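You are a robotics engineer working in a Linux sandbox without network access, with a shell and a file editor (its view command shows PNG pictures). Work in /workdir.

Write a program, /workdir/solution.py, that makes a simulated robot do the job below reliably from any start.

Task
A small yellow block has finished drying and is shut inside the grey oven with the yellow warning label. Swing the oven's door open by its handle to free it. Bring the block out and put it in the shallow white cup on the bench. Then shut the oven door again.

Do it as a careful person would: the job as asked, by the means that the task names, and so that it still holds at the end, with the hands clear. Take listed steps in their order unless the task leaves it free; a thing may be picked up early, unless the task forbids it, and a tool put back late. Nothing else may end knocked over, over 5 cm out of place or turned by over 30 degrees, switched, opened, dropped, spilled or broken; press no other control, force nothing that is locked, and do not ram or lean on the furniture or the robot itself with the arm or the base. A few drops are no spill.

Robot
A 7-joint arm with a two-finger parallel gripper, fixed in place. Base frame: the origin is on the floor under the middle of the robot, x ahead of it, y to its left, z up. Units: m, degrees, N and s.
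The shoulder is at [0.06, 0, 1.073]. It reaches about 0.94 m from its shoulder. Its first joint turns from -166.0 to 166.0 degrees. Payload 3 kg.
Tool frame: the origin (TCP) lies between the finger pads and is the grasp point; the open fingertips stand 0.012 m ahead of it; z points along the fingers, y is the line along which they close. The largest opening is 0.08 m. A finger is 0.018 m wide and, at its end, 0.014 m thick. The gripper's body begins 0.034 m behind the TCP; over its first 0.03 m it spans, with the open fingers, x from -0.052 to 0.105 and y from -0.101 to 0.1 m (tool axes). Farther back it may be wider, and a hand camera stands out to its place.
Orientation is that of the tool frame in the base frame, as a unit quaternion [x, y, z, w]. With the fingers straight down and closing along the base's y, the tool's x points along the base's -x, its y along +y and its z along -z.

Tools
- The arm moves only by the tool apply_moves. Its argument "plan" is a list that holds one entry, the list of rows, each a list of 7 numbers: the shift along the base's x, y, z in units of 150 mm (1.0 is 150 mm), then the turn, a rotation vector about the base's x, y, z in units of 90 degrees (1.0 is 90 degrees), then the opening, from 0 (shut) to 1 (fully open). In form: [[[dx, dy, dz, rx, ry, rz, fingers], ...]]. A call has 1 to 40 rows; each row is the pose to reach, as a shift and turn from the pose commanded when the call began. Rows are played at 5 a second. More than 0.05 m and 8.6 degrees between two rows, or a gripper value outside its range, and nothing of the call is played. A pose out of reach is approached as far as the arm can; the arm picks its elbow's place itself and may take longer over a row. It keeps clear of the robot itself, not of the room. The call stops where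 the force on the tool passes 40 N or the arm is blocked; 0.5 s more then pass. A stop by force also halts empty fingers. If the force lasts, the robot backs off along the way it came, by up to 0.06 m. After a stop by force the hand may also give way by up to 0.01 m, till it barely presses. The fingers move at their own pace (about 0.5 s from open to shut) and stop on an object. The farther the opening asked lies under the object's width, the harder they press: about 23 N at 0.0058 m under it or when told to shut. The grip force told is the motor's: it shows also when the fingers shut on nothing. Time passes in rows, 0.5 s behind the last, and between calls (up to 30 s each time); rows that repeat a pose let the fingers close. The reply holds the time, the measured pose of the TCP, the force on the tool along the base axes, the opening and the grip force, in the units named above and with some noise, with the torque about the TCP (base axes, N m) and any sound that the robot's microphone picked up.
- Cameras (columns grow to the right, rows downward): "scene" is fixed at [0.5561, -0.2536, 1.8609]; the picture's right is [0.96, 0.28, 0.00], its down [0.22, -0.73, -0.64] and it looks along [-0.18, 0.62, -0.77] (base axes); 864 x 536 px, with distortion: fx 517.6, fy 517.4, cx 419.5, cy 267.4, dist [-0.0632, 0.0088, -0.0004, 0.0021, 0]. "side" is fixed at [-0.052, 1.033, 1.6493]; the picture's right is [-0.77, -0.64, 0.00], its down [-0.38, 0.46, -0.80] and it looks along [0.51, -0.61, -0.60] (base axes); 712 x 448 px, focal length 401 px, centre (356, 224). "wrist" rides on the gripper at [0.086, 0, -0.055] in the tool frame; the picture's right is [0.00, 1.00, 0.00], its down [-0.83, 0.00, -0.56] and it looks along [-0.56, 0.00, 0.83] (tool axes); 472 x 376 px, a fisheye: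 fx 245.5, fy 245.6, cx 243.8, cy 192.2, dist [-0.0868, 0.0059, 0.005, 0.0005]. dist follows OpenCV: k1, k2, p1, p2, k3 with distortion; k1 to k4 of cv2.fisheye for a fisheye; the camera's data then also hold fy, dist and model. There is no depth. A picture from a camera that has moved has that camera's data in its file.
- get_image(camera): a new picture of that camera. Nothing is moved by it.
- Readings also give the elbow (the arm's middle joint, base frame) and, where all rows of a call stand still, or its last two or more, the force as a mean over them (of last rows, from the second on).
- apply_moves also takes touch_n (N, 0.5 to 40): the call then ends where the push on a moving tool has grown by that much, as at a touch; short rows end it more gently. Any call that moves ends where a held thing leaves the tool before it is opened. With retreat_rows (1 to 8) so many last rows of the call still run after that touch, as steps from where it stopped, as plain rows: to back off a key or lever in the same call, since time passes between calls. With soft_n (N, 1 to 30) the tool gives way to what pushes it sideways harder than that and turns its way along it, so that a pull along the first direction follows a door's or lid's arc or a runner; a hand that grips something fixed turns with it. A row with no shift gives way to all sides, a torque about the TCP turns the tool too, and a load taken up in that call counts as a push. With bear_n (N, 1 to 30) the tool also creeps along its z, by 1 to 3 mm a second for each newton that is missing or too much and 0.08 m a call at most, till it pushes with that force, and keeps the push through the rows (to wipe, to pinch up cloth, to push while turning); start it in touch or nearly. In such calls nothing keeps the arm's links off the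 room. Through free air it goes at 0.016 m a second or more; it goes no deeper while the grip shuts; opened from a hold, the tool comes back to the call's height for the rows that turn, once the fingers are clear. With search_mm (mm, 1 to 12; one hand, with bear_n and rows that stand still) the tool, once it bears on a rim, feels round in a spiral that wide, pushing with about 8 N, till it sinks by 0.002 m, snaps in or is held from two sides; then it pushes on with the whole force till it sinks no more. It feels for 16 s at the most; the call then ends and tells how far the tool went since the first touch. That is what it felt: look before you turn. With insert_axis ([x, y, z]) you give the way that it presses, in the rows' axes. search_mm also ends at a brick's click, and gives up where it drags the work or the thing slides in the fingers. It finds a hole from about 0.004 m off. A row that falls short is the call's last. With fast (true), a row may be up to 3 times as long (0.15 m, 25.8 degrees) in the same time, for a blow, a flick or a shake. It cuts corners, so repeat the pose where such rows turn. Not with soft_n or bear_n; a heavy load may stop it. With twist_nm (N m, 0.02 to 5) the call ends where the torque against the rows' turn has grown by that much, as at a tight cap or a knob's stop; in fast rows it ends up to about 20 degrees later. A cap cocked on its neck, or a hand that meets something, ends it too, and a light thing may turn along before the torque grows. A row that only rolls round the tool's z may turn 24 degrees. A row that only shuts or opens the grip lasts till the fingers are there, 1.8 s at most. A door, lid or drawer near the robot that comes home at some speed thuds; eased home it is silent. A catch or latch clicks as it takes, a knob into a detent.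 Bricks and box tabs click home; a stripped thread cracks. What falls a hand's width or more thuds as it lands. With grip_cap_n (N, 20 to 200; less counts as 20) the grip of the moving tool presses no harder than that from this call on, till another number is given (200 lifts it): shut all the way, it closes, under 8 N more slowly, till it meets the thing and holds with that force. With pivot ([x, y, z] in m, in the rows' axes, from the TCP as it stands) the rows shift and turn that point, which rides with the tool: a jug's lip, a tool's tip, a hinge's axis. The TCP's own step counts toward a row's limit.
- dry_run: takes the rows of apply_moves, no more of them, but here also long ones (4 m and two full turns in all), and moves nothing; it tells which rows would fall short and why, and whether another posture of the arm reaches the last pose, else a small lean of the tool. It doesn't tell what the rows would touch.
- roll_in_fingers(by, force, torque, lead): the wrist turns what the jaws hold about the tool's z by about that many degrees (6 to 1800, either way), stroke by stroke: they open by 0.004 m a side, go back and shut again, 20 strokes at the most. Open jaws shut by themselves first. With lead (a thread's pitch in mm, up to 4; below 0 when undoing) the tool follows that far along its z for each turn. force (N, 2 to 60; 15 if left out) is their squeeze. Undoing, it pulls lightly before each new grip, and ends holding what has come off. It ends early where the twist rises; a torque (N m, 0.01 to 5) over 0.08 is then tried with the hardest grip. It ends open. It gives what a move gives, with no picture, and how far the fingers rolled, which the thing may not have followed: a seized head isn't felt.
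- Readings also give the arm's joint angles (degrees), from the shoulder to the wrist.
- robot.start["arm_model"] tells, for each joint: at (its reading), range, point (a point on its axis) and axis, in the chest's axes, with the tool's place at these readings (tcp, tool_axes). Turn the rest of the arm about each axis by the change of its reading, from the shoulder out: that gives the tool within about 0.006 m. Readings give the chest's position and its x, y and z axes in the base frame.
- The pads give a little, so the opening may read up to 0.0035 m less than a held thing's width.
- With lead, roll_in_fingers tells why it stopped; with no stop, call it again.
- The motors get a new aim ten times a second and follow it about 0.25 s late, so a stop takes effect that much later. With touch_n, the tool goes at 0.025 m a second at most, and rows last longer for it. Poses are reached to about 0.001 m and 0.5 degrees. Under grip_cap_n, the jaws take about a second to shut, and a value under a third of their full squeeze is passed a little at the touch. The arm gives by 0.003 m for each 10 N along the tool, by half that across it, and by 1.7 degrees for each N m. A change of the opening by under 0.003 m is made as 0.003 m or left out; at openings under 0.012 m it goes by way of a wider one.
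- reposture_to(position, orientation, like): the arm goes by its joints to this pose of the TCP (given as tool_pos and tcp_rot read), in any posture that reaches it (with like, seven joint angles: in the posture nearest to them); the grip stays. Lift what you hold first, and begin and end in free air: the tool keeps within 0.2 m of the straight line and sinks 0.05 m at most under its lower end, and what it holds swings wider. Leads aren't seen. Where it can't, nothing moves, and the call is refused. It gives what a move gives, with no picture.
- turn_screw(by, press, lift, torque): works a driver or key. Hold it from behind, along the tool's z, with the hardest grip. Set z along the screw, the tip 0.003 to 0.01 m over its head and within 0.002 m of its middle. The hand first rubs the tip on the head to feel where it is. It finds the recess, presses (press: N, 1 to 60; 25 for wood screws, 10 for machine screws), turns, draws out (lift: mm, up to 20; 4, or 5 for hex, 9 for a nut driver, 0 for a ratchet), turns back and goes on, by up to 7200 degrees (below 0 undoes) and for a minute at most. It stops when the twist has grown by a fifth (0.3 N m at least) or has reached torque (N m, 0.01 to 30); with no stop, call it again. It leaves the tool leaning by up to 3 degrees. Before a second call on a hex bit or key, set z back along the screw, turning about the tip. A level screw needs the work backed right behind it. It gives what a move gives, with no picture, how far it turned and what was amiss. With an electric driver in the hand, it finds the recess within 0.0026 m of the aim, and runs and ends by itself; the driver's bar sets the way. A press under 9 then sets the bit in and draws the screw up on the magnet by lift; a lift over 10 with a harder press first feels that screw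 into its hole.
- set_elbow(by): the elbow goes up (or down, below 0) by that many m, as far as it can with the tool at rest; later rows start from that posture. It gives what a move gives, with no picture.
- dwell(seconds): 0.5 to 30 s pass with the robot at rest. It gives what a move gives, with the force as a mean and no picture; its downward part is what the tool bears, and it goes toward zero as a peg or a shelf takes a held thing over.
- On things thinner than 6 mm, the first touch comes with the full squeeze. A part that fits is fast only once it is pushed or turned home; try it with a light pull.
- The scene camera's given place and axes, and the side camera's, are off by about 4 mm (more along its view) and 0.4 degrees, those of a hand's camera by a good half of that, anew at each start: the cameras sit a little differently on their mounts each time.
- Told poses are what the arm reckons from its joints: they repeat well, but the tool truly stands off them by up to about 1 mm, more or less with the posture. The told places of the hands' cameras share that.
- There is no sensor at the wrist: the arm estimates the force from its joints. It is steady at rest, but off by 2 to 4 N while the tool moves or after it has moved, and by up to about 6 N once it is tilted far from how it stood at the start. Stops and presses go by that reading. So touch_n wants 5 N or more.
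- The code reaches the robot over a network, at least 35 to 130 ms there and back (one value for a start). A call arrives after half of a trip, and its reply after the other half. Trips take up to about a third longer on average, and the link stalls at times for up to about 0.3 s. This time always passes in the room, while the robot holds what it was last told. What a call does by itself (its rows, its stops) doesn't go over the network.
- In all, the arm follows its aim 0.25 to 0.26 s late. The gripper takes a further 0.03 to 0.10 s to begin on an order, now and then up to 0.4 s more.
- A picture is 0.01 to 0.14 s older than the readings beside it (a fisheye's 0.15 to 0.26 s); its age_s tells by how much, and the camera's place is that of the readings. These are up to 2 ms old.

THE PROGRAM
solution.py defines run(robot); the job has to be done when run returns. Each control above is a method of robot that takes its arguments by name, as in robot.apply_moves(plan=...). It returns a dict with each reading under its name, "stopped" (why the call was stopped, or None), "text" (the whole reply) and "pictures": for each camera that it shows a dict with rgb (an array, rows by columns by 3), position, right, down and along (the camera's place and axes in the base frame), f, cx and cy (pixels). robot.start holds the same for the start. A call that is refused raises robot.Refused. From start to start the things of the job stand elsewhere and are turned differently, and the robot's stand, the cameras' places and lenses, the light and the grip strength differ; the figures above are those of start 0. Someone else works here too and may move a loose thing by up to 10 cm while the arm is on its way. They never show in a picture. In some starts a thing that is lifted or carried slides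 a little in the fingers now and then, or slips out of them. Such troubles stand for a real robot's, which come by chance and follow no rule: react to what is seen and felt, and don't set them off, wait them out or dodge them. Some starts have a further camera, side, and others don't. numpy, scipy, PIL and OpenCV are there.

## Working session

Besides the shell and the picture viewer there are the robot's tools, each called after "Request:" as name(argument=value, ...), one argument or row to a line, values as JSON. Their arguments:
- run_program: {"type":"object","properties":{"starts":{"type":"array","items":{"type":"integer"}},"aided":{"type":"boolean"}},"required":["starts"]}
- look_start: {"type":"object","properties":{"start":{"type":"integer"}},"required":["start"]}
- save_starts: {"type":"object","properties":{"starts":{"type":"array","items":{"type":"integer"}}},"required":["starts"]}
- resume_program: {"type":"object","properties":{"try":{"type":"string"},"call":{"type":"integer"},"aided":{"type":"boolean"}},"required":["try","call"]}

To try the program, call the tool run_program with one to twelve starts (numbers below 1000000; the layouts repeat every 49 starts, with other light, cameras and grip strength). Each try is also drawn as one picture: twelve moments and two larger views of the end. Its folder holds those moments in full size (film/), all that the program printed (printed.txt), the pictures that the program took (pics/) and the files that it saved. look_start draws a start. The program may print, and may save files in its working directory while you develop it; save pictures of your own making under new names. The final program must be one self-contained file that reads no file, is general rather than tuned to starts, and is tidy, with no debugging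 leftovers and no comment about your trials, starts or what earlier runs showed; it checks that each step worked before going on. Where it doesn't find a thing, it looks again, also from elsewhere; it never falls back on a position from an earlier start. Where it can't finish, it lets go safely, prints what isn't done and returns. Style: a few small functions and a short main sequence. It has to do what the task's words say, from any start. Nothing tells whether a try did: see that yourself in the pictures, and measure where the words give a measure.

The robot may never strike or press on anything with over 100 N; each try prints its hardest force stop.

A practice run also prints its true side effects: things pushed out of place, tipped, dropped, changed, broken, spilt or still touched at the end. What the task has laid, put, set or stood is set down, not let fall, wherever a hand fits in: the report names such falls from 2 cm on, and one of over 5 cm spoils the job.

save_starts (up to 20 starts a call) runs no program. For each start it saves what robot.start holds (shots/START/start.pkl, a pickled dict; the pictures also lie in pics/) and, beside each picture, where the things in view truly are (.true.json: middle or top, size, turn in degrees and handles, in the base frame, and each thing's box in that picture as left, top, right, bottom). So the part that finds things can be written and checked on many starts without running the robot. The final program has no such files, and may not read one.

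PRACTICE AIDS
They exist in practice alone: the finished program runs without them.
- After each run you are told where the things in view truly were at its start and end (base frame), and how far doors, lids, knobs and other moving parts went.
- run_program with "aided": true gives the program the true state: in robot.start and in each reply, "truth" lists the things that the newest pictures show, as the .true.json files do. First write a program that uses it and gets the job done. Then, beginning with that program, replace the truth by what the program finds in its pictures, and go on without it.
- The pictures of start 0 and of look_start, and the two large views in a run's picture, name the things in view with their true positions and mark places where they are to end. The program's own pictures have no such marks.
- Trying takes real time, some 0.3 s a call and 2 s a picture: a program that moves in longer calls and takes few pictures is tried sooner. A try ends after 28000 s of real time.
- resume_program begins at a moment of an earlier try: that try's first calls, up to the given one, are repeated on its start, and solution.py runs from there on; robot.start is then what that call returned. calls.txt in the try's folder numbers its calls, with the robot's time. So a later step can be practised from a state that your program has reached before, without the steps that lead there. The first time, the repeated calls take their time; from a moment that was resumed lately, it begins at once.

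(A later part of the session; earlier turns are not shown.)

```bash
cd /workdir; cat src/b_plan.py
```

```text
# ---------------------------------------------------------------- planning

CUP_TILT = 18  # a grip with this tilt gets into near and far cups alike
RANDOM = np.random.default_rng(0)
USUAL_POSTURES = np.array([(-60, -60, -70, 50, -150, -10, -190), (60, 50, 70, 150, 150, 130, 100)])

# A task has free numbers within bounds; draw(numbers) gives paths and what is disliked about them.
Task = namedtuple("Task", "name bounds draw")
Plan = namedtuple("Plan", "path joints numbers cost")

# A card is pinched near a corner: so far from its rear and its lower edge, and turned up by skew.
Pinch = namedtuple("Pinch", "depth inset skew")
PINCHES = [Pinch(0.022, 0.022, 4), Pinch(0.013, 0.016, 9), Pinch(0.005, 0.011, 12)]
CARD_DROOP = 4  # the card is taken with so much less skew, which the shelf then makes up


def evolve(judge, people, spread, rounds, brood=160):
    """Breed rows toward the least cost; judge(rows) gives the rows, put right, and their costs."""
    people, costs = judge(people)
    for share in np.geomspace(0.25, 0.02, rounds):
        best = np.argsort(costs)[:max(4, int(100 * share))]
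        parents = people[RANDOM.choice(best, brood)]
        changed = RANDOM.random(parents.shape) < 0.6
        young, young_costs = judge(parents + share * spread * changed * RANDOM.normal(size=parents.shape))
        people, costs = np.r_[people[best], young], np.r_[costs[best], young_costs]
    return people[costs.argmin()], costs.min()


def plan(model, task, joints, rounds=16, tries=3):
    """The best path for a task and the posture to begin it in, or None if there is none."""
    low, high = np.array(task.bounds, float).T

    def judge(rows):
        numbers = np.clip(rows[:, 7:], low, high)
        paths, dislike = task.draw(*numbers.T)
        starts = model.reach(rows[:, :7], paths[:, 0], 12)
        detour = np.linalg.norm(starts - joints, axis=1) / 400
        leaning_back = (np.minimum(starts[:, 1] + 35, 0) / 30) ** 2
        return np.c_[starts, numbers], model.path_cost(starts, paths) + dislike + detour + leaning_back

    for _ in range(tries):
        numbers = RANDOM.uniform(low, high, (1200, len(low)))
        postures = RANDOM.uniform(*USUAL_POSTURES, (len(numbers), 7))
        reach_out = model.to_base(task.draw(*numbers.T)[0][:, 0])[0] - model.shoulder
        postures[:, 0] += np.degrees(np.arctan2(reach_out[:, Y], reach_out[:, X]))
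        postures[::4] = joints
        best, cost = evolve(judge, np.c_[postures, numbers], np.r_[[120] * 7, high - low], rounds)
        if cost < FORBIDDEN:
            return Plan(task.draw(*best[7:, None])[0][0], best[:7], best[7:], cost)
    return None


def plan_transfer(model, start, end, gap):
    """Postures that lead from one posture to another, clear of everything."""
    end_points = model.ball_places(np.array([start, end]), gap)
    end_room = model.clearance(end_points, model.door)

    def judge(rows, count=12):
        rows = np.clip(rows, *np.tile(JOINT_RANGE, 2))
        ends = [np.broadcast_to(q, rows[:, :7].shape) for q in (start, end)]
        track = through([ends[0], rows[:, :7], rows[:, 7:], ends[1]], [count] * 3)
        points = model.ball_places(track, gap)
        room = model.clearance(points, model.door)
        from_ends = np.linalg.norm(points[..., None, :] - end_points[:, None, None], axis=0)
        wanted = np.minimum((end_room - 0.003 + 0.12 * from_ends).min(2), 0.02)
        fault = np.maximum(wanted - room, 0).max((1, 2))
        near = np.exp((0.02 - np.maximum(room, 0).min(2)) / 0.015).mean(1)
        length = np.sqrt(36 * (np.diff(track, axis=1) ** 2).sum((1, 2))) / 200
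        tip = points[..., -1]
        stride = np.linalg.norm(np.diff(tip, axis=2), axis=0).max(1)
        over_floor = model.loaded() * np.maximum(BENCH_EDGE_X + 0.12 - points[X, ..., -8:].mean(2), 0).mean(1) / 0.03
        cost = 3 * near + length + (stride / 0.06) ** 4 + over_floor
        return rows, cost + (fault > (0.005 if count > 12 else 0)) * FORBIDDEN * (1 + 10 * fault)

    straight = np.r_[(2 * start + end) / 3, (start + 2 * end) / 3]
    for spread in (25, 45, 70, 25, 45, 70, 90):
        rows = straight + RANDOM.normal(size=(400, 14)) * RANDOM.uniform(0, spread, (400, 1))
        rows[0] = straight
        best, cost = evolve(judge, rows, np.full(14, 3 * spread), 10, brood=100)
        if max(cost, judge(best[None], count=240)[1][0]) < FORBIDDEN:
            return [start, best[:7], best[7:], end]
    raise Trouble("there is no clear way for the arm")


def look_task(model, target, distances, headings, slopes):
    """Aim the wrist camera at a target, from within ranges of distance, heading and downward slope."""
    def draw(flip, distance, heading, slope, pitch, aside):
        sight = turned(turn(Z, heading) @ turn(Y, slope), [1, 0, 0])
        upright = flip > 0
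        pose = pose_at(target - distance[:, None] * sight, heading + aside,
                       90 - slope + np.where(upright, pitch, -pitch), 180 * upright, model.door, FULL_OPENING)
        pose = shifted(pose, -turned(tool_axes(pose), CAMERA_PLACE))
        dislike = (2 * (distance - distances[0]) / np.ptp(distances) + (aside / 40) ** 2
                   + ((pitch - CAMERA_PITCH) / 50) ** 2
                   + sum(((v - np.mean(r)) / np.ptp(r)) ** 2 for v, r in ((heading, headings), (slope, slopes))))
        line = target - np.linspace(0.05, distance, 16).T[..., None] * sight[:, None]
        hidden = np.maximum(0.02 - model.room(np.moveaxis(line, -1, 0), model.door).min(1), 0)
        return pose[:, None], dislike + (hidden > 0) * (FORBIDDEN + 1000 * hidden)
    pitches = (8, 16) if model.loaded() else (8, 40)
    return Task("a place to look from", [(-1, 1), distances, headings, slopes, pitches, (-20, 20)], draw)


def door_task(start, ends):
    """Take the handle with the door at start, swing it to an angle within ends, and back off."""
    def draw(end, height, *attitude):
        share = np.linspace(0, 1, 17)
        blend = np.array([(1 - share) ** 2, 2 * share * (1 - share), share ** 2])
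        tilt, askew = np.array(attitude[:3]).T @ blend, np.array(attitude[3:]).T @ blend
        angle = start + (end - start)[:, None] * share
        bar = turned(turn(Z, angle), columns(HANDLE_X, HANDLE_Y, height[:, None]))
        arc = pose_at(bar, angle + askew, tilt, 0, angle, 0.04)
        paths = np.concatenate([backed_off(arc[:, :1], 0.07), backed_off(arc[:, :1], 0.03), arc,
                                backed_off(arc[:, -1:], 0.03), backed_off(arc[:, -1:], 0.07)], 1)
        twisting = np.ptp(tilt, axis=1) ** 2 + np.ptp(askew, axis=1) ** 2
        return paths, (max(ends) - end) / 25 + twisting / 60 ** 2 + ((askew / 45) ** 2).mean(1)
    return Task("swing the door", [ends, (1.11, 1.178)] + [(15, 80)] * 3 + [(-55, 55)] * 3, draw)


def pick_task(model, block):
    """Come from outside, stand ready, straddle the block, lift it a little and go out again."""
    def draw(side, askew, tilt, roll, rise, swerve, height):
        side = np.round(side)
        yaw = block.yaw + 90 * side + askew
        grip = pose_at(block.middle + columns(0, 0, block.size[Z] / 2 - height), yaw, tilt, 180 * np.round(roll),
                       model.door, np.minimum(block_width(block, yaw) + 0.034, FULL_OPENING))
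        outside = shifted(grip, turned(turn(Z, yaw) @ turn(Y, rise), [-0.055, 0, 0]))
        away = shifted(outside, turned(turn(Z, yaw + swerve) @ turn(Y, rise), [-0.055, 0, 0]))
        paths = through([away, outside, grip, shifted(grip, [0, 0, 0.01]), outside, away], [2, 2, 1, 2, 2])
        unfit = (tilt / 40) ** 2 if block.floor == SHELF_Z else ((tilt - CUP_TILT) / 8) ** 2 + 2 * np.round(roll)
        return paths, (1.5 * (side % 2) + (askew / 10) ** 2 + unfit + (90 - rise) / 90
                       + (swerve / 60) ** 2 + ((height - 0.004) / 0.004) ** 2)
    bounds = [(-2.5, 2.5), (-20, 20), (0, 60), (-0.49, 1.49), (8, 90), (-50, 50), (0.002, 0.012)]
    return Task("take the block", bounds, draw)


def block_width(block, yaw):
    """The block's width between fingers that are turned to about that yaw."""
    return np.where(np.round((yaw - block.yaw) / 90) % 2, block.size[X], block.size[Y])


def put_task(model, held, places, floor):
    """Lower the held block to a floor, or as near to it as can be, within ranges of x and y."""
    def draw(x, y, yaw, lean, short):
        pose = pose_at(np.zeros(3), yaw, held.grip[TILT] + lean, held.grip[ROLL], model.door, held.grip[GAP])
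        points = held.corners @ tool_axes(pose).swapaxes(1, 2)
        spot = columns(x, y, floor + 0.002 + short)
        pose = shifted(pose, spot - np.c_[points.mean(1)[:, :2], points[..., Z].min(1)])
        dislike = (lean / 8) ** 2 + short / 0.004
        if floor == BENCH_Z:
            room = np.minimum(bench_room(spot), np.hypot(*(spot - model.cup).T[:2]) - CUP_RADIUS)
            dislike = dislike + (np.maximum(0.14 - room, 0) / 0.04) ** 2
        return through([shifted(pose, [0, 0, 0.1]), pose], [5]), dislike
    return Task("set the block down", [*places, (-180, 180), (-15, 25), (0, 0.025)], draw)


def fingertip(pose):
    """From the TCP to the lowest point of the fingertips; of a level edge, to its middle."""
    axes = tool_axes(pose)
    sides = np.sign(np.round(-axes[..., Z, :2], 9))
    return turned(axes, columns(0.009 * sides[..., X], (pose[..., GAP] / 2 + 0.014) * sides[..., Y], 0.012))


def held_card(pinch, ahead, up):
    """A point of the pinched card in the tool's frame."""
    return turned(turn(Y, pinch.skew), columns(up - pinch.inset, 0, ahead - pinch.depth))


def card_outline(pinch):
    """Points round the pinched card, without its lowest 5 mm, which are meant to touch."""
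    return [held_card(pinch, ahead, max(up, 0.005))
            for ahead, up in itertools.product(np.linspace(0, CARD_SIDE, 5), repeat=2)
            if {ahead, up} & {0, CARD_SIDE}]


def stroke_task(model, block, tip, tilts, gaps, dip):
    """Bring a tip over the block, lower it onto the block and draw it toward the oven's mouth.

    Before the block the tip dips, so that the shelf sets a drooping card straight.
    """
    way = np.array([0.065, np.clip(block.middle[Y], 0.17, 0.25), block.middle[Z]]) - block.middle
    way[X] = min(way[X], 0)

    def draw(yaw, tilt, roll, gap, along, across, share, early):
        roll = 180 + roll + np.copysign(5, roll)  # a corner takes the block along; a level edge slips
        pose = pose_at(np.zeros(3), yaw, tilt, roll, model.door, gap)
        offset = turned(turn(Z, block.yaw), columns(along, across, 0) * block.size + [0, 0, block.size[Z] / 2])
        press = shifted(pose, block.middle + offset - tip(pose))
        end = shifted(press, share[:, None] * way)
        over_press, over_end = shifted(press, [0, 0, 0.006]), shifted(end, [0, 0, 0.006])
        outside = shifted(over_end, columns(-0.03 - over_end[:, X] - tip(pose)[:, X], 0, dip / 3))
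        before = shifted(over_press, np.minimum(early / max(np.linalg.norm(way), 0.06), 1)[:, None] * way)
        corners = [outside, over_end, before, shifted(before, [0, 0, -dip]), before, over_press, press, end]
        dislike = (3 * (1 - share) + (np.minimum(offset[:, X] - 0.003, 0) / 0.009) ** 2
                   + (along / 0.35) ** 2 + (across / 0.3) ** 2 + 5 * early)
        return through(corners, [3, 3, 1, 1, 3, 1, 5]), dislike
    bounds = [(-45, 45), tilts, (-25, 25), gaps, (-0.3, 0.3), (-0.25, 0.25), (0.3, 1), (0.06, 0.2)]
    return Task("draw the block forward", bounds, draw)


def rake_task(model, block, pinch):
    """A stroke with the far, lower corner of a card."""
    def tip(pose):
        return turned(tool_axes(pose), held_card(pinch, CARD_SIDE, 0))
    return stroke_task(model, block, tip, (55, 86 - pinch.skew), (CARD_THICKNESS,) * 2, block.size[Z] + 0.007)


def slide_task(model, card, goal):
    """Feel for the top of a card, go behind it and push it along x with the fingertips."""
    forward = np.sign(goal - card[X])
    behind = card[X] - forward * (placed(CARD, [0, 0, card[2]])[:, X].max() + 0.015)
    ahead = goal - forward * CARD_SIDE / 2
    spots = columns([card[X]] * 3 + [behind] * 2 + [ahead] * 2, card[Y],
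                    BENCH_Z + CARD_THICKNESS + np.array([0.07, 0.004, 0.01, 0.01, 0, 0, 0.07]))

    def draw(tilt, roll):
        pose = pose_at(np.zeros(3), 90 + 90 * forward, tilt, 180 * np.round(roll), model.door, 0.06)
        return np.stack([shifted(pose, spot - fingertip(pose)) for spot in spots], 1), (tilt / 30) ** 2
    return Task("slide the card", [(3, 25), (-0.49, 1.49)], draw)


def pinch_task(model, card, pinch):
    """Pinch a card that stands out over the bench's edge, with the hand level, and lift it."""
    def draw(side):
        side = np.where(side > 0, 1, -1)
        pose = pose_at(np.zeros(3), card[2] - side * pinch.skew, 90, 90 * side, model.door, 0.03)
        middle = np.r_[card[:2], BENCH_Z + CARD_THICKNESS / 2]
        pose = shifted(pose, middle - turned(tool_axes(pose), held_card(pinch, CARD_SIDE / 2, CARD_SIDE / 2)))
        return through([backed_off(pose, 0.06), pose, shifted(pose, [0, 0, 0.06])], [2, 1]), 0.0 * side
    return Task("take the card", [(-1, 1)], draw)
```

```bash
cd /workdir; cat src/c_see.py
```

```text
# ---------------------------------------------------------------- seeing

LABEL_COLOUR, BLOCK_COLOUR = (34, 65, 0.52), (28, 60, 0.50)  # least and most hue, least saturation
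CARD_COLOUR, BENCH_COLOUR = (20, 42, 0.44), np.array([1.11, 1.0, 0.82])
COMPASS = turn(Z, np.arange(0, 360, 15))[:, :2, X].T
SIGNS = np.array(list(itertools.product((-1, 1), repeat=3)))
LABEL = LABEL_MIDDLE + SIGNS[:4] * LABEL_HALF
CARD = SIGNS[::2] * [CARD_SIDE / 2, CARD_SIDE / 2, 0] + [0, 0, BENCH_Z + CARD_THICKNESS]


def unit(vectors):
    return vectors / np.linalg.norm(vectors, axis=-1, keepdims=True)


def placed(points, frame):
    """Points of a frame, given by its x, y and yaw, in the frame in which that one stands."""
    return points @ turn(Z, frame[2]).T + np.r_[frame[:2], 0]


class View:
    """A picture, with its camera's place and axes reckoned in the given frame."""

    def __init__(self, picture, frame, tint=1.0):
        heading = turn(Z, frame[2])
        self.rgb = np.asarray(picture["rgb"], np.float32) * np.float32(tint)
        self.eye = (picture["position"] - np.r_[frame[:2], 0]) @ heading
        self.axes = np.array([picture["right"], picture["down"], picture["along"]]) @ heading
        self.focal = np.array([picture["f"], picture.get("fy", picture["f"])])
        self.centre = np.array([picture["cx"], picture["cy"]])
        self.fisheye = picture.get("model") == "fisheye"
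        self.lens = np.array(picture.get("dist", np.zeros(5)), float)

    def bent(self, flat):
        """What the lens makes of the points of a pinhole picture."""
        k, (x, y) = self.lens, np.moveaxis(flat, -1, 0)
        square = x * x + y * y + 1e-12
        if self.fisheye:
            angle = np.arctan(np.sqrt(square))
            return flat * (angle * np.polyval([*k[::-1], 1], angle ** 2) / np.sqrt(square))[..., None]
        return (flat * np.polyval([k[4], k[1], k[0], 1], square)[..., None] + columns(
            2 * k[2] * x * y + k[3] * (square + 2 * x * x), k[2] * (square + 2 * y * y) + 2 * k[3] * x * y))

    def sample(self, image, points):
        """The image's values at a grid of points, and zero where they are out of sight."""
        local = (points - self.eye) @ self.axes.T
        pixels = self.bent(local[..., :2] / np.maximum(local[..., 2:], 1e-6)) * self.focal + self.centre
        pixels[unit(local)[..., 2] < 0.5] = -9
        return cv2.remap(image, pixels.astype(np.float32), None, cv2.INTER_LINEAR)

    def rays(self, pixels):
        bent = (pixels - self.centre) / self.focal
        flat = bent
        for _ in range(40):
            flat = flat + bent - self.bent(flat)
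        return unit(np.c_[flat, np.ones(len(flat))] @ self.axes)

    def patches(self, colour):
        """The patches of a colour."""
        fine = cv2.resize(cv2.GaussianBlur(self.rgb, (0, 0), 0.7), None, fx=3, fy=3)
        hue, saturation, value = cv2.split(cv2.cvtColor(fine, cv2.COLOR_RGB2HSV))
        mask = (hue > colour[0]) & (hue < colour[1]) & (saturation > colour[2]) & (value > 8)
        mask = cv2.morphologyEx(mask.astype(np.uint8), cv2.MORPH_OPEN, np.ones((5, 5)))
        outlines = cv2.findContours(mask, cv2.RETR_EXTERNAL, cv2.CHAIN_APPROX_NONE)[0]
        return [Patch(self, self.rays((outline[::2, 0] - 1) / 3)) for outline in outlines
                if cv2.contourArea(outline) > 400]


class Patch:
    """A patch of colour, known by the rays to its outline."""

    def __init__(self, view, rays):
        self.view, self.sight = view, unit(rays.mean(0))
        self.across = np.linalg.svd(self.sight[None])[2][1:]
        self.outline = self.flat(rays)
        self.extent = (self.outline @ COMPASS).max(0)
        self.radius = self.extent.max()
        self.tolerance = 0.7 + 0.04 * self.radius  # in pixels

    def flat(self, offsets):
        """Pixels in a picture that is taken straight toward the patch."""
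        return self.view.focal[0] * offsets @ self.across.T / np.maximum(offsets @ self.sight, 1e-3)[:, None]

    def place(self, height):
        """Where the patch lies, if it lies at that height."""
        return self.view.eye + self.sight * max((height - self.view.eye[Z]) / self.sight[Z], 0)

    def overhang(self, corners):
        """By how many pixels a body with these corners stands out over the patch on each side."""
        return (self.flat(corners - self.view.eye) @ COMPASS).max(0) - self.extent

    def misfit(self, corners):
        """By how many pixels each point of the outline lies outside a body with these corners."""
        seen = self.flat(corners - self.view.eye)
        hull = seen[cv2.convexHull(seen.astype(np.float32), returnPoints=False)[:, 0]]
        outward = unit(np.roll(hull, -1, 0) - hull) @ [[0, -1], [1, 0]]
        return (self.outline @ outward.T - (hull * outward).sum(1)).max(1)


def fit(patches, corners, frame):
    """The x, y and yaw near frame at which a body best fills the patches, and the misfit left."""
    def misfits(numbers):
        body, halo = placed(corners, numbers), numbers[3]
        return np.concatenate([np.r_[patch.misfit(body) - halo, patch.overhang(body) + halo] for patch in patches]
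                              + [[halo - 1] * 4])
    found = least_squares(misfits, [*frame, 1], x_scale=[0.001, 0.001, 1, 1], loss="soft_l1", f_scale=0.5, max_nfev=25)
    return found.x[:3], np.abs(found.fun).mean() / np.mean([patch.tolerance for patch in patches])


def match(patch, corners, yaws):
    """Fit a body to a patch, beginning with the best of these yaws. A good misfit is below 1."""
    middle = corners.mean(0)
    frames = [np.r_[(patch.place(middle[Z]) - turn(Z, yaw) @ middle)[:2], yaw] for yaw in yaws]
    errors = [np.abs(patch.overhang(placed(corners, frame))).mean() for frame in frames]
    if min(errors) > 5 * patch.tolerance:
        return frames[0], np.inf
    return fit([patch], corners, frames[np.argmin(errors)])


def block_at(place, yaw, size, floor):
    return Block(np.r_[place[:2], floor + size[Z] / 2], yaw, np.array(size), floor)


def block_corners(size, floor):
    """The corners of the block, with its rounded edges taken as bevels."""
    halves = np.array(size) / 2 - BLOCK_BEVEL * (1 - np.eye(3))
    return (SIGNS[:, None] * halves).reshape(-1, 3) + [0, 0, floor + size[Z] / 2]


def bench_tint(view, spot):
    """The gains that would give the bench near a spot its own colour in this picture."""
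    strip = columns(*np.meshgrid(np.linspace(-0.25, -0.05, 20), spot[Y] + np.linspace(-0.2, 0.2, 40)), BENCH_Z)
    colours = view.sample(view.rgb, strip).reshape(-1, 3)
    colours = colours[colours[:, 1] > 30]
    return BENCH_COLOUR / np.median(colours / colours[:, 1:2], axis=0) if len(colours) > 50 else 1.0


def spot_oven(views):
    """The oven's frame, from a yellow label that has the red display and switch below it."""
    around = columns(0, *np.mgrid[-0.02:0.021:0.005, -0.02:0.021:0.005]).reshape(-1, 3)
    found = []
    for view in views:
        redness = (view.rgb[..., 0] - view.rgb[..., 1:].max(2)) / (view.rgb[..., 0] + 10)
        for patch in view.patches(LABEL_COLOUR):
            x, y, _ = patch.place(LABEL_MIDDLE[Z])
            if 0.3 < np.hypot(x, y) < 1.4:
                frame, misfit = match(patch, LABEL, np.degrees(np.arctan2(y, x)) + np.arange(-60, 61, 10))
                red = view.sample(redness, placed(RED_PARTS[:, None] + around, frame)).max(1)
                if misfit < 0.6 and red.min() > 0.5:
                    found.append((misfit - red.min(), frame))
    return min(found, key=lambda find: find[0])[1] if found else None


def spot_door(view):
    """The door's angle and the patch of its label, or None."""
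    angles = np.arange(-6, 115, 0.2)
    found = []
    for patch in view.patches(LABEL_COLOUR):
        errors = [np.abs(patch.overhang(placed(LABEL, [0, 0, angle]))).mean() for angle in angles]
        if min(errors) < 0.5 * patch.radius and patch.radius > 20:
            found.append((min(errors), angles[np.argmin(errors)], patch))
    return min(found, key=lambda find: find[0])[1:] if found else None


def roundness(view, grid, pitch):
    """For each point of a level grid, how well the picture's edges round it follow the cup's rim."""
    shade = view.sample(np.log(view.rgb.mean(2) + 10), grid)
    seen = cv2.erode((shade > 3).astype(np.uint8), np.ones((5, 5)))
    shade = cv2.GaussianBlur(shade, (0, 0), 0.002 / pitch)
    slope = (cv2.Sobel(shade, -1, 1, 0) + 1j * cv2.Sobel(shade, -1, 0, 1)) * seen / (8 * pitch)
    edges = slope ** 2 / (np.abs(slope) ** 2 + 15 ** 2)
    span = pitch * np.arange(-int(0.056 / pitch), int(0.056 / pitch) + 1)
    offset = span + 1j * span[:, None]
    band = np.exp(-((np.abs(offset) - CUP_RADIUS) / 0.002) ** 2)
    ring = band / band.sum() * np.exp(2j * np.angle(offset))
    return sum(cv2.filter2D(part(edges).astype(np.float32), -1, part(ring), borderType=cv2.BORDER_CONSTANT)
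               for part in (np.real, np.imag))


def spot_cup(view, middle, reach):
    """The middle of the cup's rim, if it is seen on the bench within reach of a place."""
    pitch, least = (0.001, 0.46) if reach < 0.2 else (0.002, 0.58)
    span = np.arange(-reach - 0.06, reach + 0.06, pitch)
    grid = columns(*np.meshgrid(middle[X] + span[np.abs(span) < 0.4], middle[Y] + span), CUP_RIM_Z)
    score = roundness(view, grid, pitch) * (bench_room(grid) > 0.025)
    return grid.reshape(-1, 3)[score.argmax()] if score.max() > least else None


def yellow_in_cup(view, cup):
    """The area of bright yellow that is seen inside the cup."""
    x, y = np.mgrid[-0.05:0.05:0.001, -0.05:0.05:0.001]
    colours = view.sample(view.rgb, cup + columns(x, y, -0.015))
    hue, saturation, value = cv2.split(cv2.cvtColor(colours, cv2.COLOR_RGB2HSV))
    yellow = (hue > BLOCK_COLOUR[0]) & (hue < BLOCK_COLOUR[1]) & (saturation > BLOCK_COLOUR[2])
    return 1e-6 * np.sum(yellow & (value > 0.3 * value.max()) & (np.hypot(x, y) < CUP_RADIUS - 0.007))


def floor_under(patch, cup):
    """The height of the shelf or the bench, if a patch lies on one of them."""
    x, y, _ = patch.place(SHELF_Z + 0.0125)
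    if 0.01 < x < 0.42 and 0.02 < y < 0.41 and patch.view.eye[X] < x:
        return SHELF_Z
    place = patch.place(BENCH_Z + 0.0125)
    return BENCH_Z if bench_room(place) > -0.01 and np.hypot(*(place - cup)[:2]) > CUP_RADIUS else None


def spot_block(view, cup, near):
    """The block; of several patches that fit it, the one nearest to a place is preferred."""
    if 0.0007 < yellow_in_cup(view, cup) < 0.003:
        return block_at(cup, 0.0, BLOCK_SIZES[0], CUP_FLOOR_Z)
    found = []
    for patch in view.patches(BLOCK_COLOUR):
        floor = floor_under(patch, cup)
        for rank, size in enumerate(BLOCK_SIZES if floor else []):
            frame, misfit = match(patch, block_corners(size, floor), range(0, 180, 10))
            if misfit < (2.5 if floor == SHELF_Z else 1):  # the oven's shade frays the outline
                doubt = (misfit + 0.2) * (1.6 if rank else 1) + 3 * np.hypot(*(frame[:2] - near[:2]))
                found.append((doubt, block_at(frame, frame[2], size, floor)))
    return min(found, key=lambda find: find[0])[1] if found else None


def shows_block(view, block):
    """Whether a view shows the block within a centimetre of where it is thought to lie."""
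    corners = placed(block_corners(block.size, block.floor), [*block.middle[:2], block.yaw])
    centimetre = 0.01 * view.focal[0] / np.linalg.norm(block.middle - view.eye)
    return any(np.abs(patch.overhang(corners)).max() < centimetre for patch in view.patches(BLOCK_COLOUR))


def spot_card(view, near):
    """The x, y and yaw of the cardboard sample nearest to a place."""
    found = [match(patch, CARD, range(-45, 45, 10)) for patch in view.patches(CARD_COLOUR)]
    cards = [np.r_[x, y, (yaw + 45) % 90 - 45] for (x, y, yaw), misfit in found
             if misfit < 1 and np.hypot(x - near[X], y - near[Y]) < 0.15]
    return min(cards, key=lambda card: np.hypot(*(card[:2] - near[:2])), default=None)
```

```bash
cd /workdir; cat src/d_arm.py
```

```text
# ---------------------------------------------------------------- moving

class Arm:
    """The robot, driven by poses in the oven's frame."""

    def __init__(self, robot):
        self.robot = robot
        self.model = Model(np.add(robot.start["chest position"], SHOULDER))
        self.cameras = list(robot.start["pictures"])
        self.tint = 1.0
        self.gap, self.held = FULL_OPENING, None
        self.note(robot.start)

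    def note(self, reply):
        self.joints = np.array(reply["joint angles"], float)
        self.width, self.stopped = reply["gripper_width"], reply.get("stopped")
        self.force = reply["ft_force"] @ turn(Z, self.model.oven[2])
        self.aim = np.array(reply["tool_pos"]), Rotation.from_quat(reply["tcp_rot"])
        self.place = self.model.from_base(self.aim[0])

    def play(self, aims, bearing=False, **options):
        """Play one row for each aim. A hand that bears on something stands off its aim a little."""
        place, axes = self.aim
        rows = [[*(p - place) / 0.15, *(a * axes.inv()).as_rotvec(degrees=True) / 90,
                 self.gap / FULL_OPENING] for p, a in aims]
        self.note(self.robot.apply_moves(plan=[np.array(rows).tolist()], **options))
        if bearing and not self.stopped:
            self.aim = aims[-1]

    def steer(self, places, all_axes, stride, **options):
        """Go through places and axes of the base frame in straight legs; tell whether it ended there."""
        aims = [self.aim]
        for place, axes in zip(places, all_axes):
            last_place, last_axes = aims[-1]
            swing = (Rotation.from_matrix(axes) * last_axes.inv()).as_rotvec()
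            count = int(max(np.linalg.norm(place - last_place) / stride, np.linalg.norm(swing) / 0.1)) + 1
            aims += [(last_place + share * (place - last_place), Rotation.from_rotvec(share * swing) * last_axes)
                     for share in np.arange(1, count + 1) / count]
        for first in range(1, len(aims), 40):
            self.play(aims[first:first + 40], **options)
            if self.stopped:
                return False
        return True

    def go(self, path, stride=0.02, **options):
        if not self.steer(*self.model.to_base(np.atleast_2d(path)), stride, **options):
            raise Trouble(f"the arm was stopped on its way: {self.stopped}")

    def nudge(self, shift, stride=0.01, **options):
        place, axes = self.aim
        return self.steer([place + turn(Z, self.model.oven[2]) @ shift], [axes.as_matrix()], stride, **options)

    def feel(self, shift, force=6):
        """Move gently by a shift till something is touched; tell whether it was."""
        return not self.nudge(shift, 0.002, touch_n=force)

    def back_off(self, distance):
        self.nudge(-distance * self.aim[1].as_matrix()[:, Z] @ turn(Z, self.model.oven[2]))

    def set_gap(self, gap, **options):
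        self.gap = gap
        self.play([self.aim] * 3, **options)

    def hold(self, held):
        self.held, self.model.block, self.model.balls = held, None, cover(held.corners)

    def loaded(self):
        return self.held is not None and self.width > 0.015

    def release(self, gap):
        if gap != self.gap:
            self.set_gap(gap)
        self.held, self.model.balls = None, cover()

    def step_to(self, posture):
        """Go to a posture close by: by the joints or, if that is refused, in a straight line."""
        places, axes = self.model.frames(posture)
        place, axes = placed(places[TOOL], self.model.oven), turn(Z, self.model.oven[2]) @ axes[TOOL]
        try:
            self.note(self.robot.reposture_to(position=place.tolist(), like=posture.tolist(),
                                              orientation=Rotation.from_matrix(axes).as_quat().tolist()))
        except self.robot.Refused:
            self.steer([place], [axes], 0.025)
        if self.stopped:
            raise Trouble(f"the arm was stopped on its way: {self.stopped}")

    def transfer(self, joints):
        """Go to a posture through free air, in short steps; plan anew if the elbow strays."""
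        for leeway in (15, 15, 20, np.inf):
            corners = plan_transfer(self.model, self.joints, joints, max(self.gap, self.width))
            steps = [int(np.abs(b - a).max() / 35) + 1 for a, b in zip(corners, corners[1:])]
            for posture in through(corners, steps)[1:-1]:
                self.step_to(posture)
                if np.abs(self.joints - posture).max() > leeway:
                    break
            else:
                break
        self.step_to(joints)

    def begin(self, task, best=None):
        """Bring the arm to the beginning of a task's path, and return that path."""
        for _ in range(3):
            best = best or plan(self.model, task, self.joints)
            if best is None:
                raise Trouble(f"there is no clear way to {task.name}")
            if self.gap > 0 and best.path[0, GAP] != self.gap:
                self.set_gap(best.path[0, GAP])
            self.transfer(best.joints)
            if self.model.can_follow(self.joints, best.path):
                return best.path
            best = None
        raise Trouble(f"the arm does not take a posture to {task.name}")

    def view(self, camera="wrist"):
        picture = self.robot.get_image(camera=camera)["pictures"][camera]
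        return View(picture, self.model.oven, self.tint if camera == "wrist" else 1.0)

    def look(self, target, distances, headings, slopes):
        """A view of a target from the wrist, if there is a place to take it from."""
        task = look_task(self.model, np.asarray(target), distances, headings, slopes)
        best = plan(self.model, task, self.joints, rounds=10, tries=2)
        if best:
            self.begin(task, best)
        return self.view()
```

```bash
cd /workdir; cat src/e_job.py
```

```text
# ---------------------------------------------------------------- finding things

LOOKOUT_POSTURE = np.array([0, -40, 0, 115, 0, 80, -45])  # drawn in, with the camera facing outward
BENCH_SPOTS = [(-0.1, 0.5), (-0.15, 0.15), (0.05, 0.53), (-0.17, 0.85), (-0.17, -0.25)]
CARD_SPOT = np.array([-0.19, -0.32, BENCH_Z])


def look_down(arm, place, distance):
    return arm.look([*place[:2], BENCH_Z + 0.02], (distance, distance + 0.2), (-90, 90), (55, 90))


def look_into_oven(arm, place, distance):
    return arm.look([*place[:2], SHELF_Z + 0.015], (distance, distance + 0.3), (-35, 35), (15, 65))


def look_at_label(arm, heading):
    """The door's angle and the label's patch, seen from one side; None if it is not seen."""
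    door = arm.model.door
    return spot_door(arm.look(placed(LABEL_MIDDLE, [0, 0, door]), (0.24, 0.4),
                              (door + heading - 20, door + heading + 20), (20, 55)))


def find_oven(arm):
    model = arm.model
    frame = spot_oven([View(picture, model.oven) for picture in arm.robot.start["pictures"].values()])
    for bearing in (0, 45, 90, -45, -90):
        if frame is None:
            arm.transfer(LOOKOUT_POSTURE + bearing * np.eye(7)[0])
            frame = spot_oven([arm.view(camera) for camera in arm.cameras])
    if frame is None:
        raise Trouble("the oven's label is nowhere to be seen")
    model.oven, model.bench_boxes, model.door_boxes = frame, BENCH, DOOR
    sightings = filter(None, (look_at_label(arm, heading) for heading in (-32, 32, 0, -20, 20)))
    patches = [patch for _, patch in itertools.islice(sightings, 2)]
    better, misfit = fit(patches, LABEL, np.zeros(3)) if patches else (None, np.inf)
    if misfit > 1:
        raise Trouble("the oven's label cannot be made out from close by")
    model.oven = np.r_[placed(np.r_[better[:2], 0], frame)[:2], frame[2] + better[2]]


def find_door(arm):
    """Take the door's angle from its label, unless that agrees with where the hand left it open."""
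    for heading in (-25, 0, 25):
        sighting = look_at_label(arm, heading)
        if sighting:
            if sighting[0] < 10 or abs(sighting[0] - arm.model.door) > 4:
                arm.model.door = max(sighting[0], 0.0)
            return
    raise Trouble("the door's label cannot be seen")


def find_cup(arm):
    for spot in BENCH_SPOTS:
        view = look_down(arm, spot, 0.36)
        cup = spot_cup(view, spot, 0.4)
        if cup is not None:
            arm.model.cup, arm.tint = cup, arm.tint * bench_tint(view, spot)
            return
    raise Trouble("the cup is nowhere to be seen")


def find_block(arm):
    """Look closely where the block was last; failing that, search the oven and the bench for it."""
    model = arm.model
    searches = [(look_into_oven, (0.14, y), 0.3) for y in (0.21, 0.3)] + [(look_down, s, 0.36) for s in BENCH_SPOTS]
    for look, place, distance in [(None, None, None)] + searches:
        if look:
            model.block = spot_block(look(arm, place, distance), model.cup, place)
        if model.block is None:
            continue
        if model.block.floor == SHELF_Z:
            view = look_into_oven(arm, model.block.middle, 0.16)
        else:
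            view = look_down(arm, model.block.middle, 0.22)
            cup = spot_cup(view, model.cup, 0.12)
            model.cup = model.cup if cup is None else cup
        model.block = spot_block(view, model.cup, model.block.middle)
        if model.block:
            return model.block
    raise Trouble("the block is nowhere to be seen")


def find_card(arm, near):
    for distance in (0.26, 0.32, 0.4):
        card = spot_card(look_down(arm, near, distance), near)
        if card is not None:
            return card
    raise Trouble("no cardboard sample is to be seen")


# ---------------------------------------------------------------- the door

def pull_handle(arm, ends):
    """Swing the door by its handle. The hand yields along the door to what it feels."""
    model = arm.model
    path = arm.begin(door_task(model.door, ends))
    try:
        arm.go(path[1])
        arm.go(path[2], touch_n=12)
        arm.set_gap(0, bearing=True)
        give = 0.0
        for poses in np.split(path[3:19], 8):
            if abs(arm.width - HANDLE_WIDTH) > 0.004:
                raise Trouble("the handle is not in the fingers")
            give += 0.0001 * arm.force @ turn(Z, model.door)[:, Y]
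            arm.go(shifted(poses, give * turn(Z, poses[:, DOOR_ANGLE])[..., Y]), 0.012, bearing=True)
            model.door = poses[-1, DOOR_ANGLE]
        if model.door < 10:
            arm.feel([0.02, 0, 0], 8)
            model.door = 0.0
    finally:
        arm.set_gap(path[0, GAP])
        arm.back_off(0.07)


def swing_door(arm, ends, good):
    """Swing the door to an angle within ends, till it is seen to stand within the good range."""
    for _ in range(4):
        try:
            pull_handle(arm, ends)
        except Trouble as trouble:
            print("Trouble with the door:", trouble)
        find_door(arm)
        if good[0] <= arm.model.door <= good[1]:
            return
    raise Trouble(f"the door stays at {arm.model.door:.0f} degrees")


def open_door(arm):
    swing_door(arm, (80, 105), (75, 115))


def shut_door(arm):
    swing_door(arm, (1.5, 1.5), (0, 3))


# ---------------------------------------------------------------- drawing the block within reach

def stroke(arm, task, best, press):
    """Draw the block forward; press(arm, poses) gives the stroke's poses at the right height."""
    path = arm.begin(task, best)
    try:
        arm.go(path[1:4], 0.012)
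        arm.go(path[4:12], 0.012, touch_n=15)
        arm.go(press(arm, path[12:]), 0.008, bearing=True)
        arm.model.block = arm.model.block._replace(middle=arm.model.block.middle + path[-1, :3] - path[12, :3])
    finally:
        arm.nudge([0, 0, path[3, Z] - arm.place[Z]])
        arm.go(path[[3, 0]])


def press_with_finger(arm, poses):
    arm.feel([0, 0, -0.012], 5)
    poses = shifted(poses, [0, 0, min(arm.place[Z] - poses[0, Z], 0.001) - 0.0025])
    arm.go(poses[0], bearing=True)
    return poses


def press_with_card(_, poses):
    """The card turns in the fingers before any force is felt, so the hand sinks as it goes."""
    return shifted(poses, columns(0, 0, -0.004 - 0.04 * (poses[0, X] - poses[:, X])))


def slide_card(arm, card, goal):
    """Push a card across the bench till its middle is at the x of goal, and tell how it lies then."""
    for _ in range(4):
        if abs(card[X] - goal) < 0.008:
            return card
        path = arm.begin(slide_task(arm.model, card, goal))
        try:
            arm.go(path[1])
            arm.feel([0, 0, -0.008], 5)
            sunk = shifted(path[4:6], [0, 0, arm.place[Z] - path[1, Z] + 0.0015])
            arm.go(np.r_[path[2:4], sunk], 0.008)
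        finally:
            arm.nudge([0, 0, 0.07])
        card = find_card(arm, np.array([goal, card[Y]]))
    raise Trouble("the cardboard sample does not slide")


def plan_rake(arm, block):
    """The pinch, the task and the plan of a stroke with a card; a safer pinch reaches less far."""
    options = []
    for pinch in PINCHES:
        arm.model.balls = cover(card_outline(pinch))
        task = rake_task(arm.model, block, pinch)
        best = plan(arm.model, task, arm.joints, rounds=24, tries=2)
        if best:
            options.append((best.cost - 200 * pinch.depth, pinch, task, best))
    arm.model.balls = cover()
    if not options:
        raise Trouble("the block lies out of reach")
    return min(options, key=lambda option: option[0])[1:]


def rake_with_card(arm, card, pinch, task, best):
    """Take a card from the bench's edge, draw the block forward with it and lay it down again."""
    path = arm.begin(pinch_task(arm.model, card, pinch._replace(skew=pinch.skew - CARD_DROOP)))
    arm.go(path[1:3], touch_n=12)
    arm.set_gap(0)
    try:
        if arm.width < CARD_THICKNESS / 2:
            raise Trouble("the cardboard sample is not in the fingers")
        arm.model.balls = cover(card_outline(pinch))
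        arm.go(path[3], 0.01)
        lifted = arm.joints
        try:
            stroke(arm, task, best, press_with_card)
        finally:
            arm.transfer(lifted)
            path[:, YAW] -= 1.5 * CARD_DROOP * np.sign(path[:, ROLL])  # the stroke has turned the card up
            arm.go(shifted(path[[3, 2]], [0, 0, 0.0005]), 0.008)
            arm.feel([0.02, 0, 0])
    finally:
        arm.release(path[0, GAP])
        arm.back_off(0.06)


def rake(arm, block):
    """Reach a block beyond the fingers with a cardboard sample, which is then put back."""
    home = find_card(arm, CARD_SPOT)
    pinch, task, best = plan_rake(arm, block)
    try:
        rake_with_card(arm, slide_card(arm, home, BENCH_EDGE_X + 0.024), pinch, task, best)
    finally:
        slide_card(arm, find_card(arm, home), home[X])


# ---------------------------------------------------------------- the block

def take_block(arm, block, task, best):
    path = arm.begin(task, best)
    grip, way_out = path[4].copy(), path[:1]
    try:
        arm.go(path[1:3], touch_n=12)
        if not shows_block(arm.view(), block):
            raise Trouble("the block is not where it was")
        way_out = path[7:]
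        arm.go(path[3:5], touch_n=12)
        arm.set_gap(0)
        if not -0.005 < arm.width - block_width(block, grip[YAW]) < 0.008:
            arm.set_gap(grip[GAP])
            raise Trouble("the block is not squarely in the fingers")
        corners = block.middle + SIGNS * block.size / 2 @ turn(Z, block.yaw).T
        grip[GAP] = arm.width + 0.0045
        arm.hold(Held(grip, (corners - grip[:3]) @ tool_axes(grip), block.size))
        arm.go(path[5], 0.005)
    finally:
        arm.go(way_out, 0.012)


def hover_over_cup(arm):
    """The path that lowers the held block into the cup, with the arm at its top; None if there is none."""
    model = arm.model
    for _ in range(4):
        task = put_task(model, arm.held, [(value, value) for value in model.cup[:2]], CUP_FLOOR_Z)
        best = plan(model, task, arm.joints, tries=2)
        if best is None:
            return None
        path, thought = arm.begin(task, best), model.cup
        cup = spot_cup(arm.view(), thought, 0.13)
        if cup is None:
            find_cup(arm)
            continue
        model.cup = cup
        if np.linalg.norm(cup - thought) < 0.02 and model.can_follow(arm.joints, shifted(path, cup - thought)):
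            return shifted(path, cup - thought)
    return None


def lower_block(arm, path, floor):
    """Lower the held block to a floor and let go; tell whether it got down there."""
    depth = path[-1, Z] - (0.001 if floor == CUP_FLOOR_Z else 0.007)  # deeper, the fingers would jam in the cup
    try:
        if arm.steer(*arm.model.to_base(path[:-1]), 0.01, touch_n=10):
            for _ in range(2):
                if arm.place[Z] > path[-1, Z] + 0.001:
                    arm.feel([0, 0, depth - arm.place[Z]])
        if arm.place[Z] < path[-1, Z] + (0.012 if floor == CUP_FLOOR_Z else 0.025) or not arm.loaded():
            arm.model.block = block_at(arm.place, 0.0, arm.held.size, floor)
            arm.release(path[0, GAP])
            if arm.width < arm.gap - 0.001:
                arm.set_gap(0)
                arm.nudge([0, 0, 0.007])
                arm.set_gap(path[0, GAP])
    finally:
        arm.nudge([0, 0, path[0, Z] - arm.place[Z]])
    return arm.held is None


def put_block(arm):
    """Set the block down in the cup or, if the grip does not suit that, on the bench for a new grip."""
    path = hover_over_cup(arm) if arm.held.grip[TILT] < 35 else None
    if path is None or not lower_block(arm, path, CUP_FLOOR_Z):
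        path = arm.begin(put_task(arm.model, arm.held, [(-0.2, -0.07), (0.1, 0.6)], BENCH_Z))
        if not lower_block(arm, path, BENCH_Z):
            raise Trouble("something is in the block's way")


def fetch_block(arm, block, strokes):
    """Take the block, or else draw it nearer: with a finger where that reaches, or with a card."""
    model = arm.model
    task = pick_task(model, block)
    best = plan(model, task, arm.joints, tries=2) if block.middle[X] < 0.13 or block.floor != SHELF_Z else None
    if best:
        return take_block(arm, block, task, best)
    if block.floor != SHELF_Z:
        raise Trouble("the block lies out of reach")
    task = stroke_task(model, block, fingertip, (35, 75), (0.001, FULL_OPENING), 0)
    vain = sum(np.linalg.norm(block.middle - earlier) < 0.012 for earlier in strokes)
    best = plan(model, task, arm.joints, rounds=24, tries=2) if vain < 2 else None
    strokes.append(block.middle)
    return stroke(arm, task, best, press_with_finger) if best else rake(arm, block)


def move_block(arm):
    """Do the next thing that the block's place calls for, till it is seen lying in the cup."""
    strokes, troubles = [], 0
    for _ in range(24):
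        try:
            if arm.loaded():
                put_block(arm)
                continue
            if arm.held:
                print("The block has slipped from the fingers.")
                arm.model.block = block_at(arm.place, 0.0, arm.held.size, BENCH_Z)
            arm.release(FULL_OPENING)
            block = find_block(arm)
            if block.floor == CUP_FLOOR_Z:
                return
            fetch_block(arm, block, strokes)
        except Trouble as trouble:
            print("Trouble with the block:", trouble)
            troubles += 1
            if troubles > 8:
                break
    raise Trouble("the block has not been seen in the cup")


# ---------------------------------------------------------------- the job

def let_go(arm):
    """Set down a block that is still in the fingers."""
    try:
        if arm.loaded():
            put_block(arm)
    except (Trouble, arm.robot.Refused) as trouble:
        print("The block is still in the fingers:", trouble)


def run(robot):
    arm = Arm(robot)
    steps = [("find the oven", find_oven), ("find the cup", find_cup), ("open the door", open_door),
             ("put the block into the cup", move_block), ("shut the door", shut_door)]
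    for number, (_, step) in enumerate(steps):
        try:
            step(arm)
        except (Trouble, robot.Refused) as trouble:
            let_go(arm)
            print(f"Not done: {', '.join(name for name, _ in steps[number:])} ({trouble}).")
            return
    print("The block lies in the cup and the oven is shut.")
```

```bash
cd /workdir; cat src/*.py dev/spy2.py > solution.py; python -c "import ast;ast.parse(open('solution.py').read())"; cat dev/spy2.py; cat dev/sm.sh dev/tr.sh; cat dev/c28.py
```

```text
# ---- practice only
import pickle, time, traceback, sys
np.set_printoptions(precision=3, suppress=True, linewidth=200)
_T = open('trace.txt', 'w')
def trace(*a): print(*a, file=_T, flush=True)
class Spy:
    def __init__(s, r):
        s.r = r; s.start = r.start; s.Refused = r.Refused; s.log = []; s.keep('start', {}, r.start); s.fmax = 0
    def keep(s, name, k, o):
        o = dict(o)
        if o.get('pictures'): o['pictures'] = {c: {a: b for a, b in p.items() if a != 'rgb'} for c, p in o['pictures'].items()}
        s.log.append((name, k, o, time.process_time()))
    def __getattr__(s, name):
        def f(**k):
            try: o = getattr(s.r, name)(**k)
            except s.Refused as e:
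                trace('  REFUSED', len(s.log), name, str(e)[:200]); s.log.append((name, k, {'refused': str(e)}, time.process_time())); raise
            s.keep(name, k, o)
            if 'ft_force' in o: s.fmax = max(s.fmax, np.linalg.norm(o['ft_force']))
            if o.get('stopped'): trace('  STOP', len(s.log) - 1, name, k.get('touch_n'), o['stopped'][:110], o['ft_force'], o['gripper_width'])
            return o
        return f
def _wrap(name, show):
    g = globals(); f = g[name]
    def w(*a, **k):
        t = time.process_time()
        try: r = f(*a, **k)
        except Trouble as e: trace(len(SPY.log) - 1, name, 'TROUBLE', e); raise
        trace(len(SPY.log) - 1, name, show(r, a), '%.1fs' % (time.process_time() - t)); return r
    g[name] = w
def _f(a):
    f = SPY.fmax; SPY.fmax = 0; return 'Fmax %.0f' % f
_wrap('plan', lambda r, a: (a[1].name, r and (round(r.cost, 1), r.numbers.round(3).tolist(), r.joints.round().astype(int).tolist())))
_wrap('spot_block', lambda r, a: r and (r.middle, round(r.yaw), r.size))
_wrap('spot_cup', lambda r, a: r)
_wrap('spot_card', lambda r, a: r)
_wrap('spot_door', lambda r, a: r and (round(r[0], 1), fit([r[1]], LABEL, [0, 0, r[0]]), 'believed %.1f' % ARM.model.door))
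_wrap('find_oven', lambda r, a: a[0].model.oven)
for _n in ('pull_handle', 'stroke', 'take_block', 'put_block', 'slide_card', 'rake_with_card'): _wrap(_n, lambda r, a: (_f(a), a[0].width))
_run, _Arm = run, Arm
class Arm(_Arm):
    def __init__(s, r):
        global ARM
        ARM = s; super().__init__(r)
def run(robot):
    global SPY
    SPY = Spy(robot)
    try: globals().get('experiment', _run)(SPY)
    finally:
        pickle.dump(SPY.log, open('log.pkl', 'wb')); trace('cpu %.0f' % time.process_time(), 'calls', len(SPY.log))
#!/bin/bash
for d in /workdir/runs/$1_*; do echo "== $(basename $d): $(grep -c ' stroke ' $d/trace.txt) strokes, $(grep -c 'rake_with_card' $d/trace.txt) rakes, $(grep -c ' take_block ' $d/trace.txt) takes, $(grep -c REFUSED $d/trace.txt) refused, Fmax $(grep -o 'Fmax [0-9]*' $d/trace.txt | cut -d' ' -f2 | sort -n | tail -1), $(tail -1 $d/trace.txt), door $(grep spot_door $d/trace.txt | tail -1 | sed 's/np.float64//g; s/array//g' | cut -d' ' -f3-14 | cut -c1-50)"; cut -c1-170 $d/printed.txt | grep -v "^The block lies in the cup"; done
#!/bin/bash
# compact trace of a run
grep -v "a place to look from', (" /workdir/runs/$1/trace.txt | sed 's/np.float64//g; s/array//g; s/the force on the tool changed.*lies on the r[a-z]*//; s/, (\[0.05 , 0.035, 0.025\])//; s/; the commanded pose is now the measured one//' | cut -c1-${2:-150}
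import pickle,sys,glob,re,numpy as np
from scipy.spatial.transform import Rotation as R
for run in sorted(glob.glob('/workdir/runs/02[0-9]_*')+glob.glob('/workdir/runs/03[0-9]_*')):
    if len(sys.argv)>1 and not any(a in run for a in sys.argv[1:]): continue
    try: L=pickle.load(open(run+'/log.pkl','rb'))
    except Exception: continue
    prev=None;zg=None
    for i,(n,k,o,_) in enumerate(L):
        if n!='apply_moves' or 'gripper_width' not in o: continue
        g=k['plan'][0][-1][6];w=o['gripper_width']
        if prev and g==0 and prev[0]>0 and w>0.02: zg=o['tool_pos'][2]
        if prev and prev[0]==0 and g>0 and prev[1]>0.02 and o['tool_pos'][2]<0.86 and L[i-3][0]=='get_image' or (prev and prev[0]==0 and g>0 and prev[1]>0.02 and o['tool_pos'][2]<0.86 and L[i-4][0]=='get_image'):
            tilt=np.degrees(np.arccos(-R.from_quat(o['tcp_rot']).as_matrix()[2,2]))
            nxt=L[i+1][2]
            print(run.split('/')[-1],'grip z %.4f release z %.4f tilt %4.1f held %.4f asked %.4f got %.4f then %.4f'%(zg,o['tool_pos'][2],tilt,prev[1],g*.08,w,nxt['gripper_width']),'F',prev[2]['ft_force'],o['ft_force'])
        prev=(g,w,o)
```

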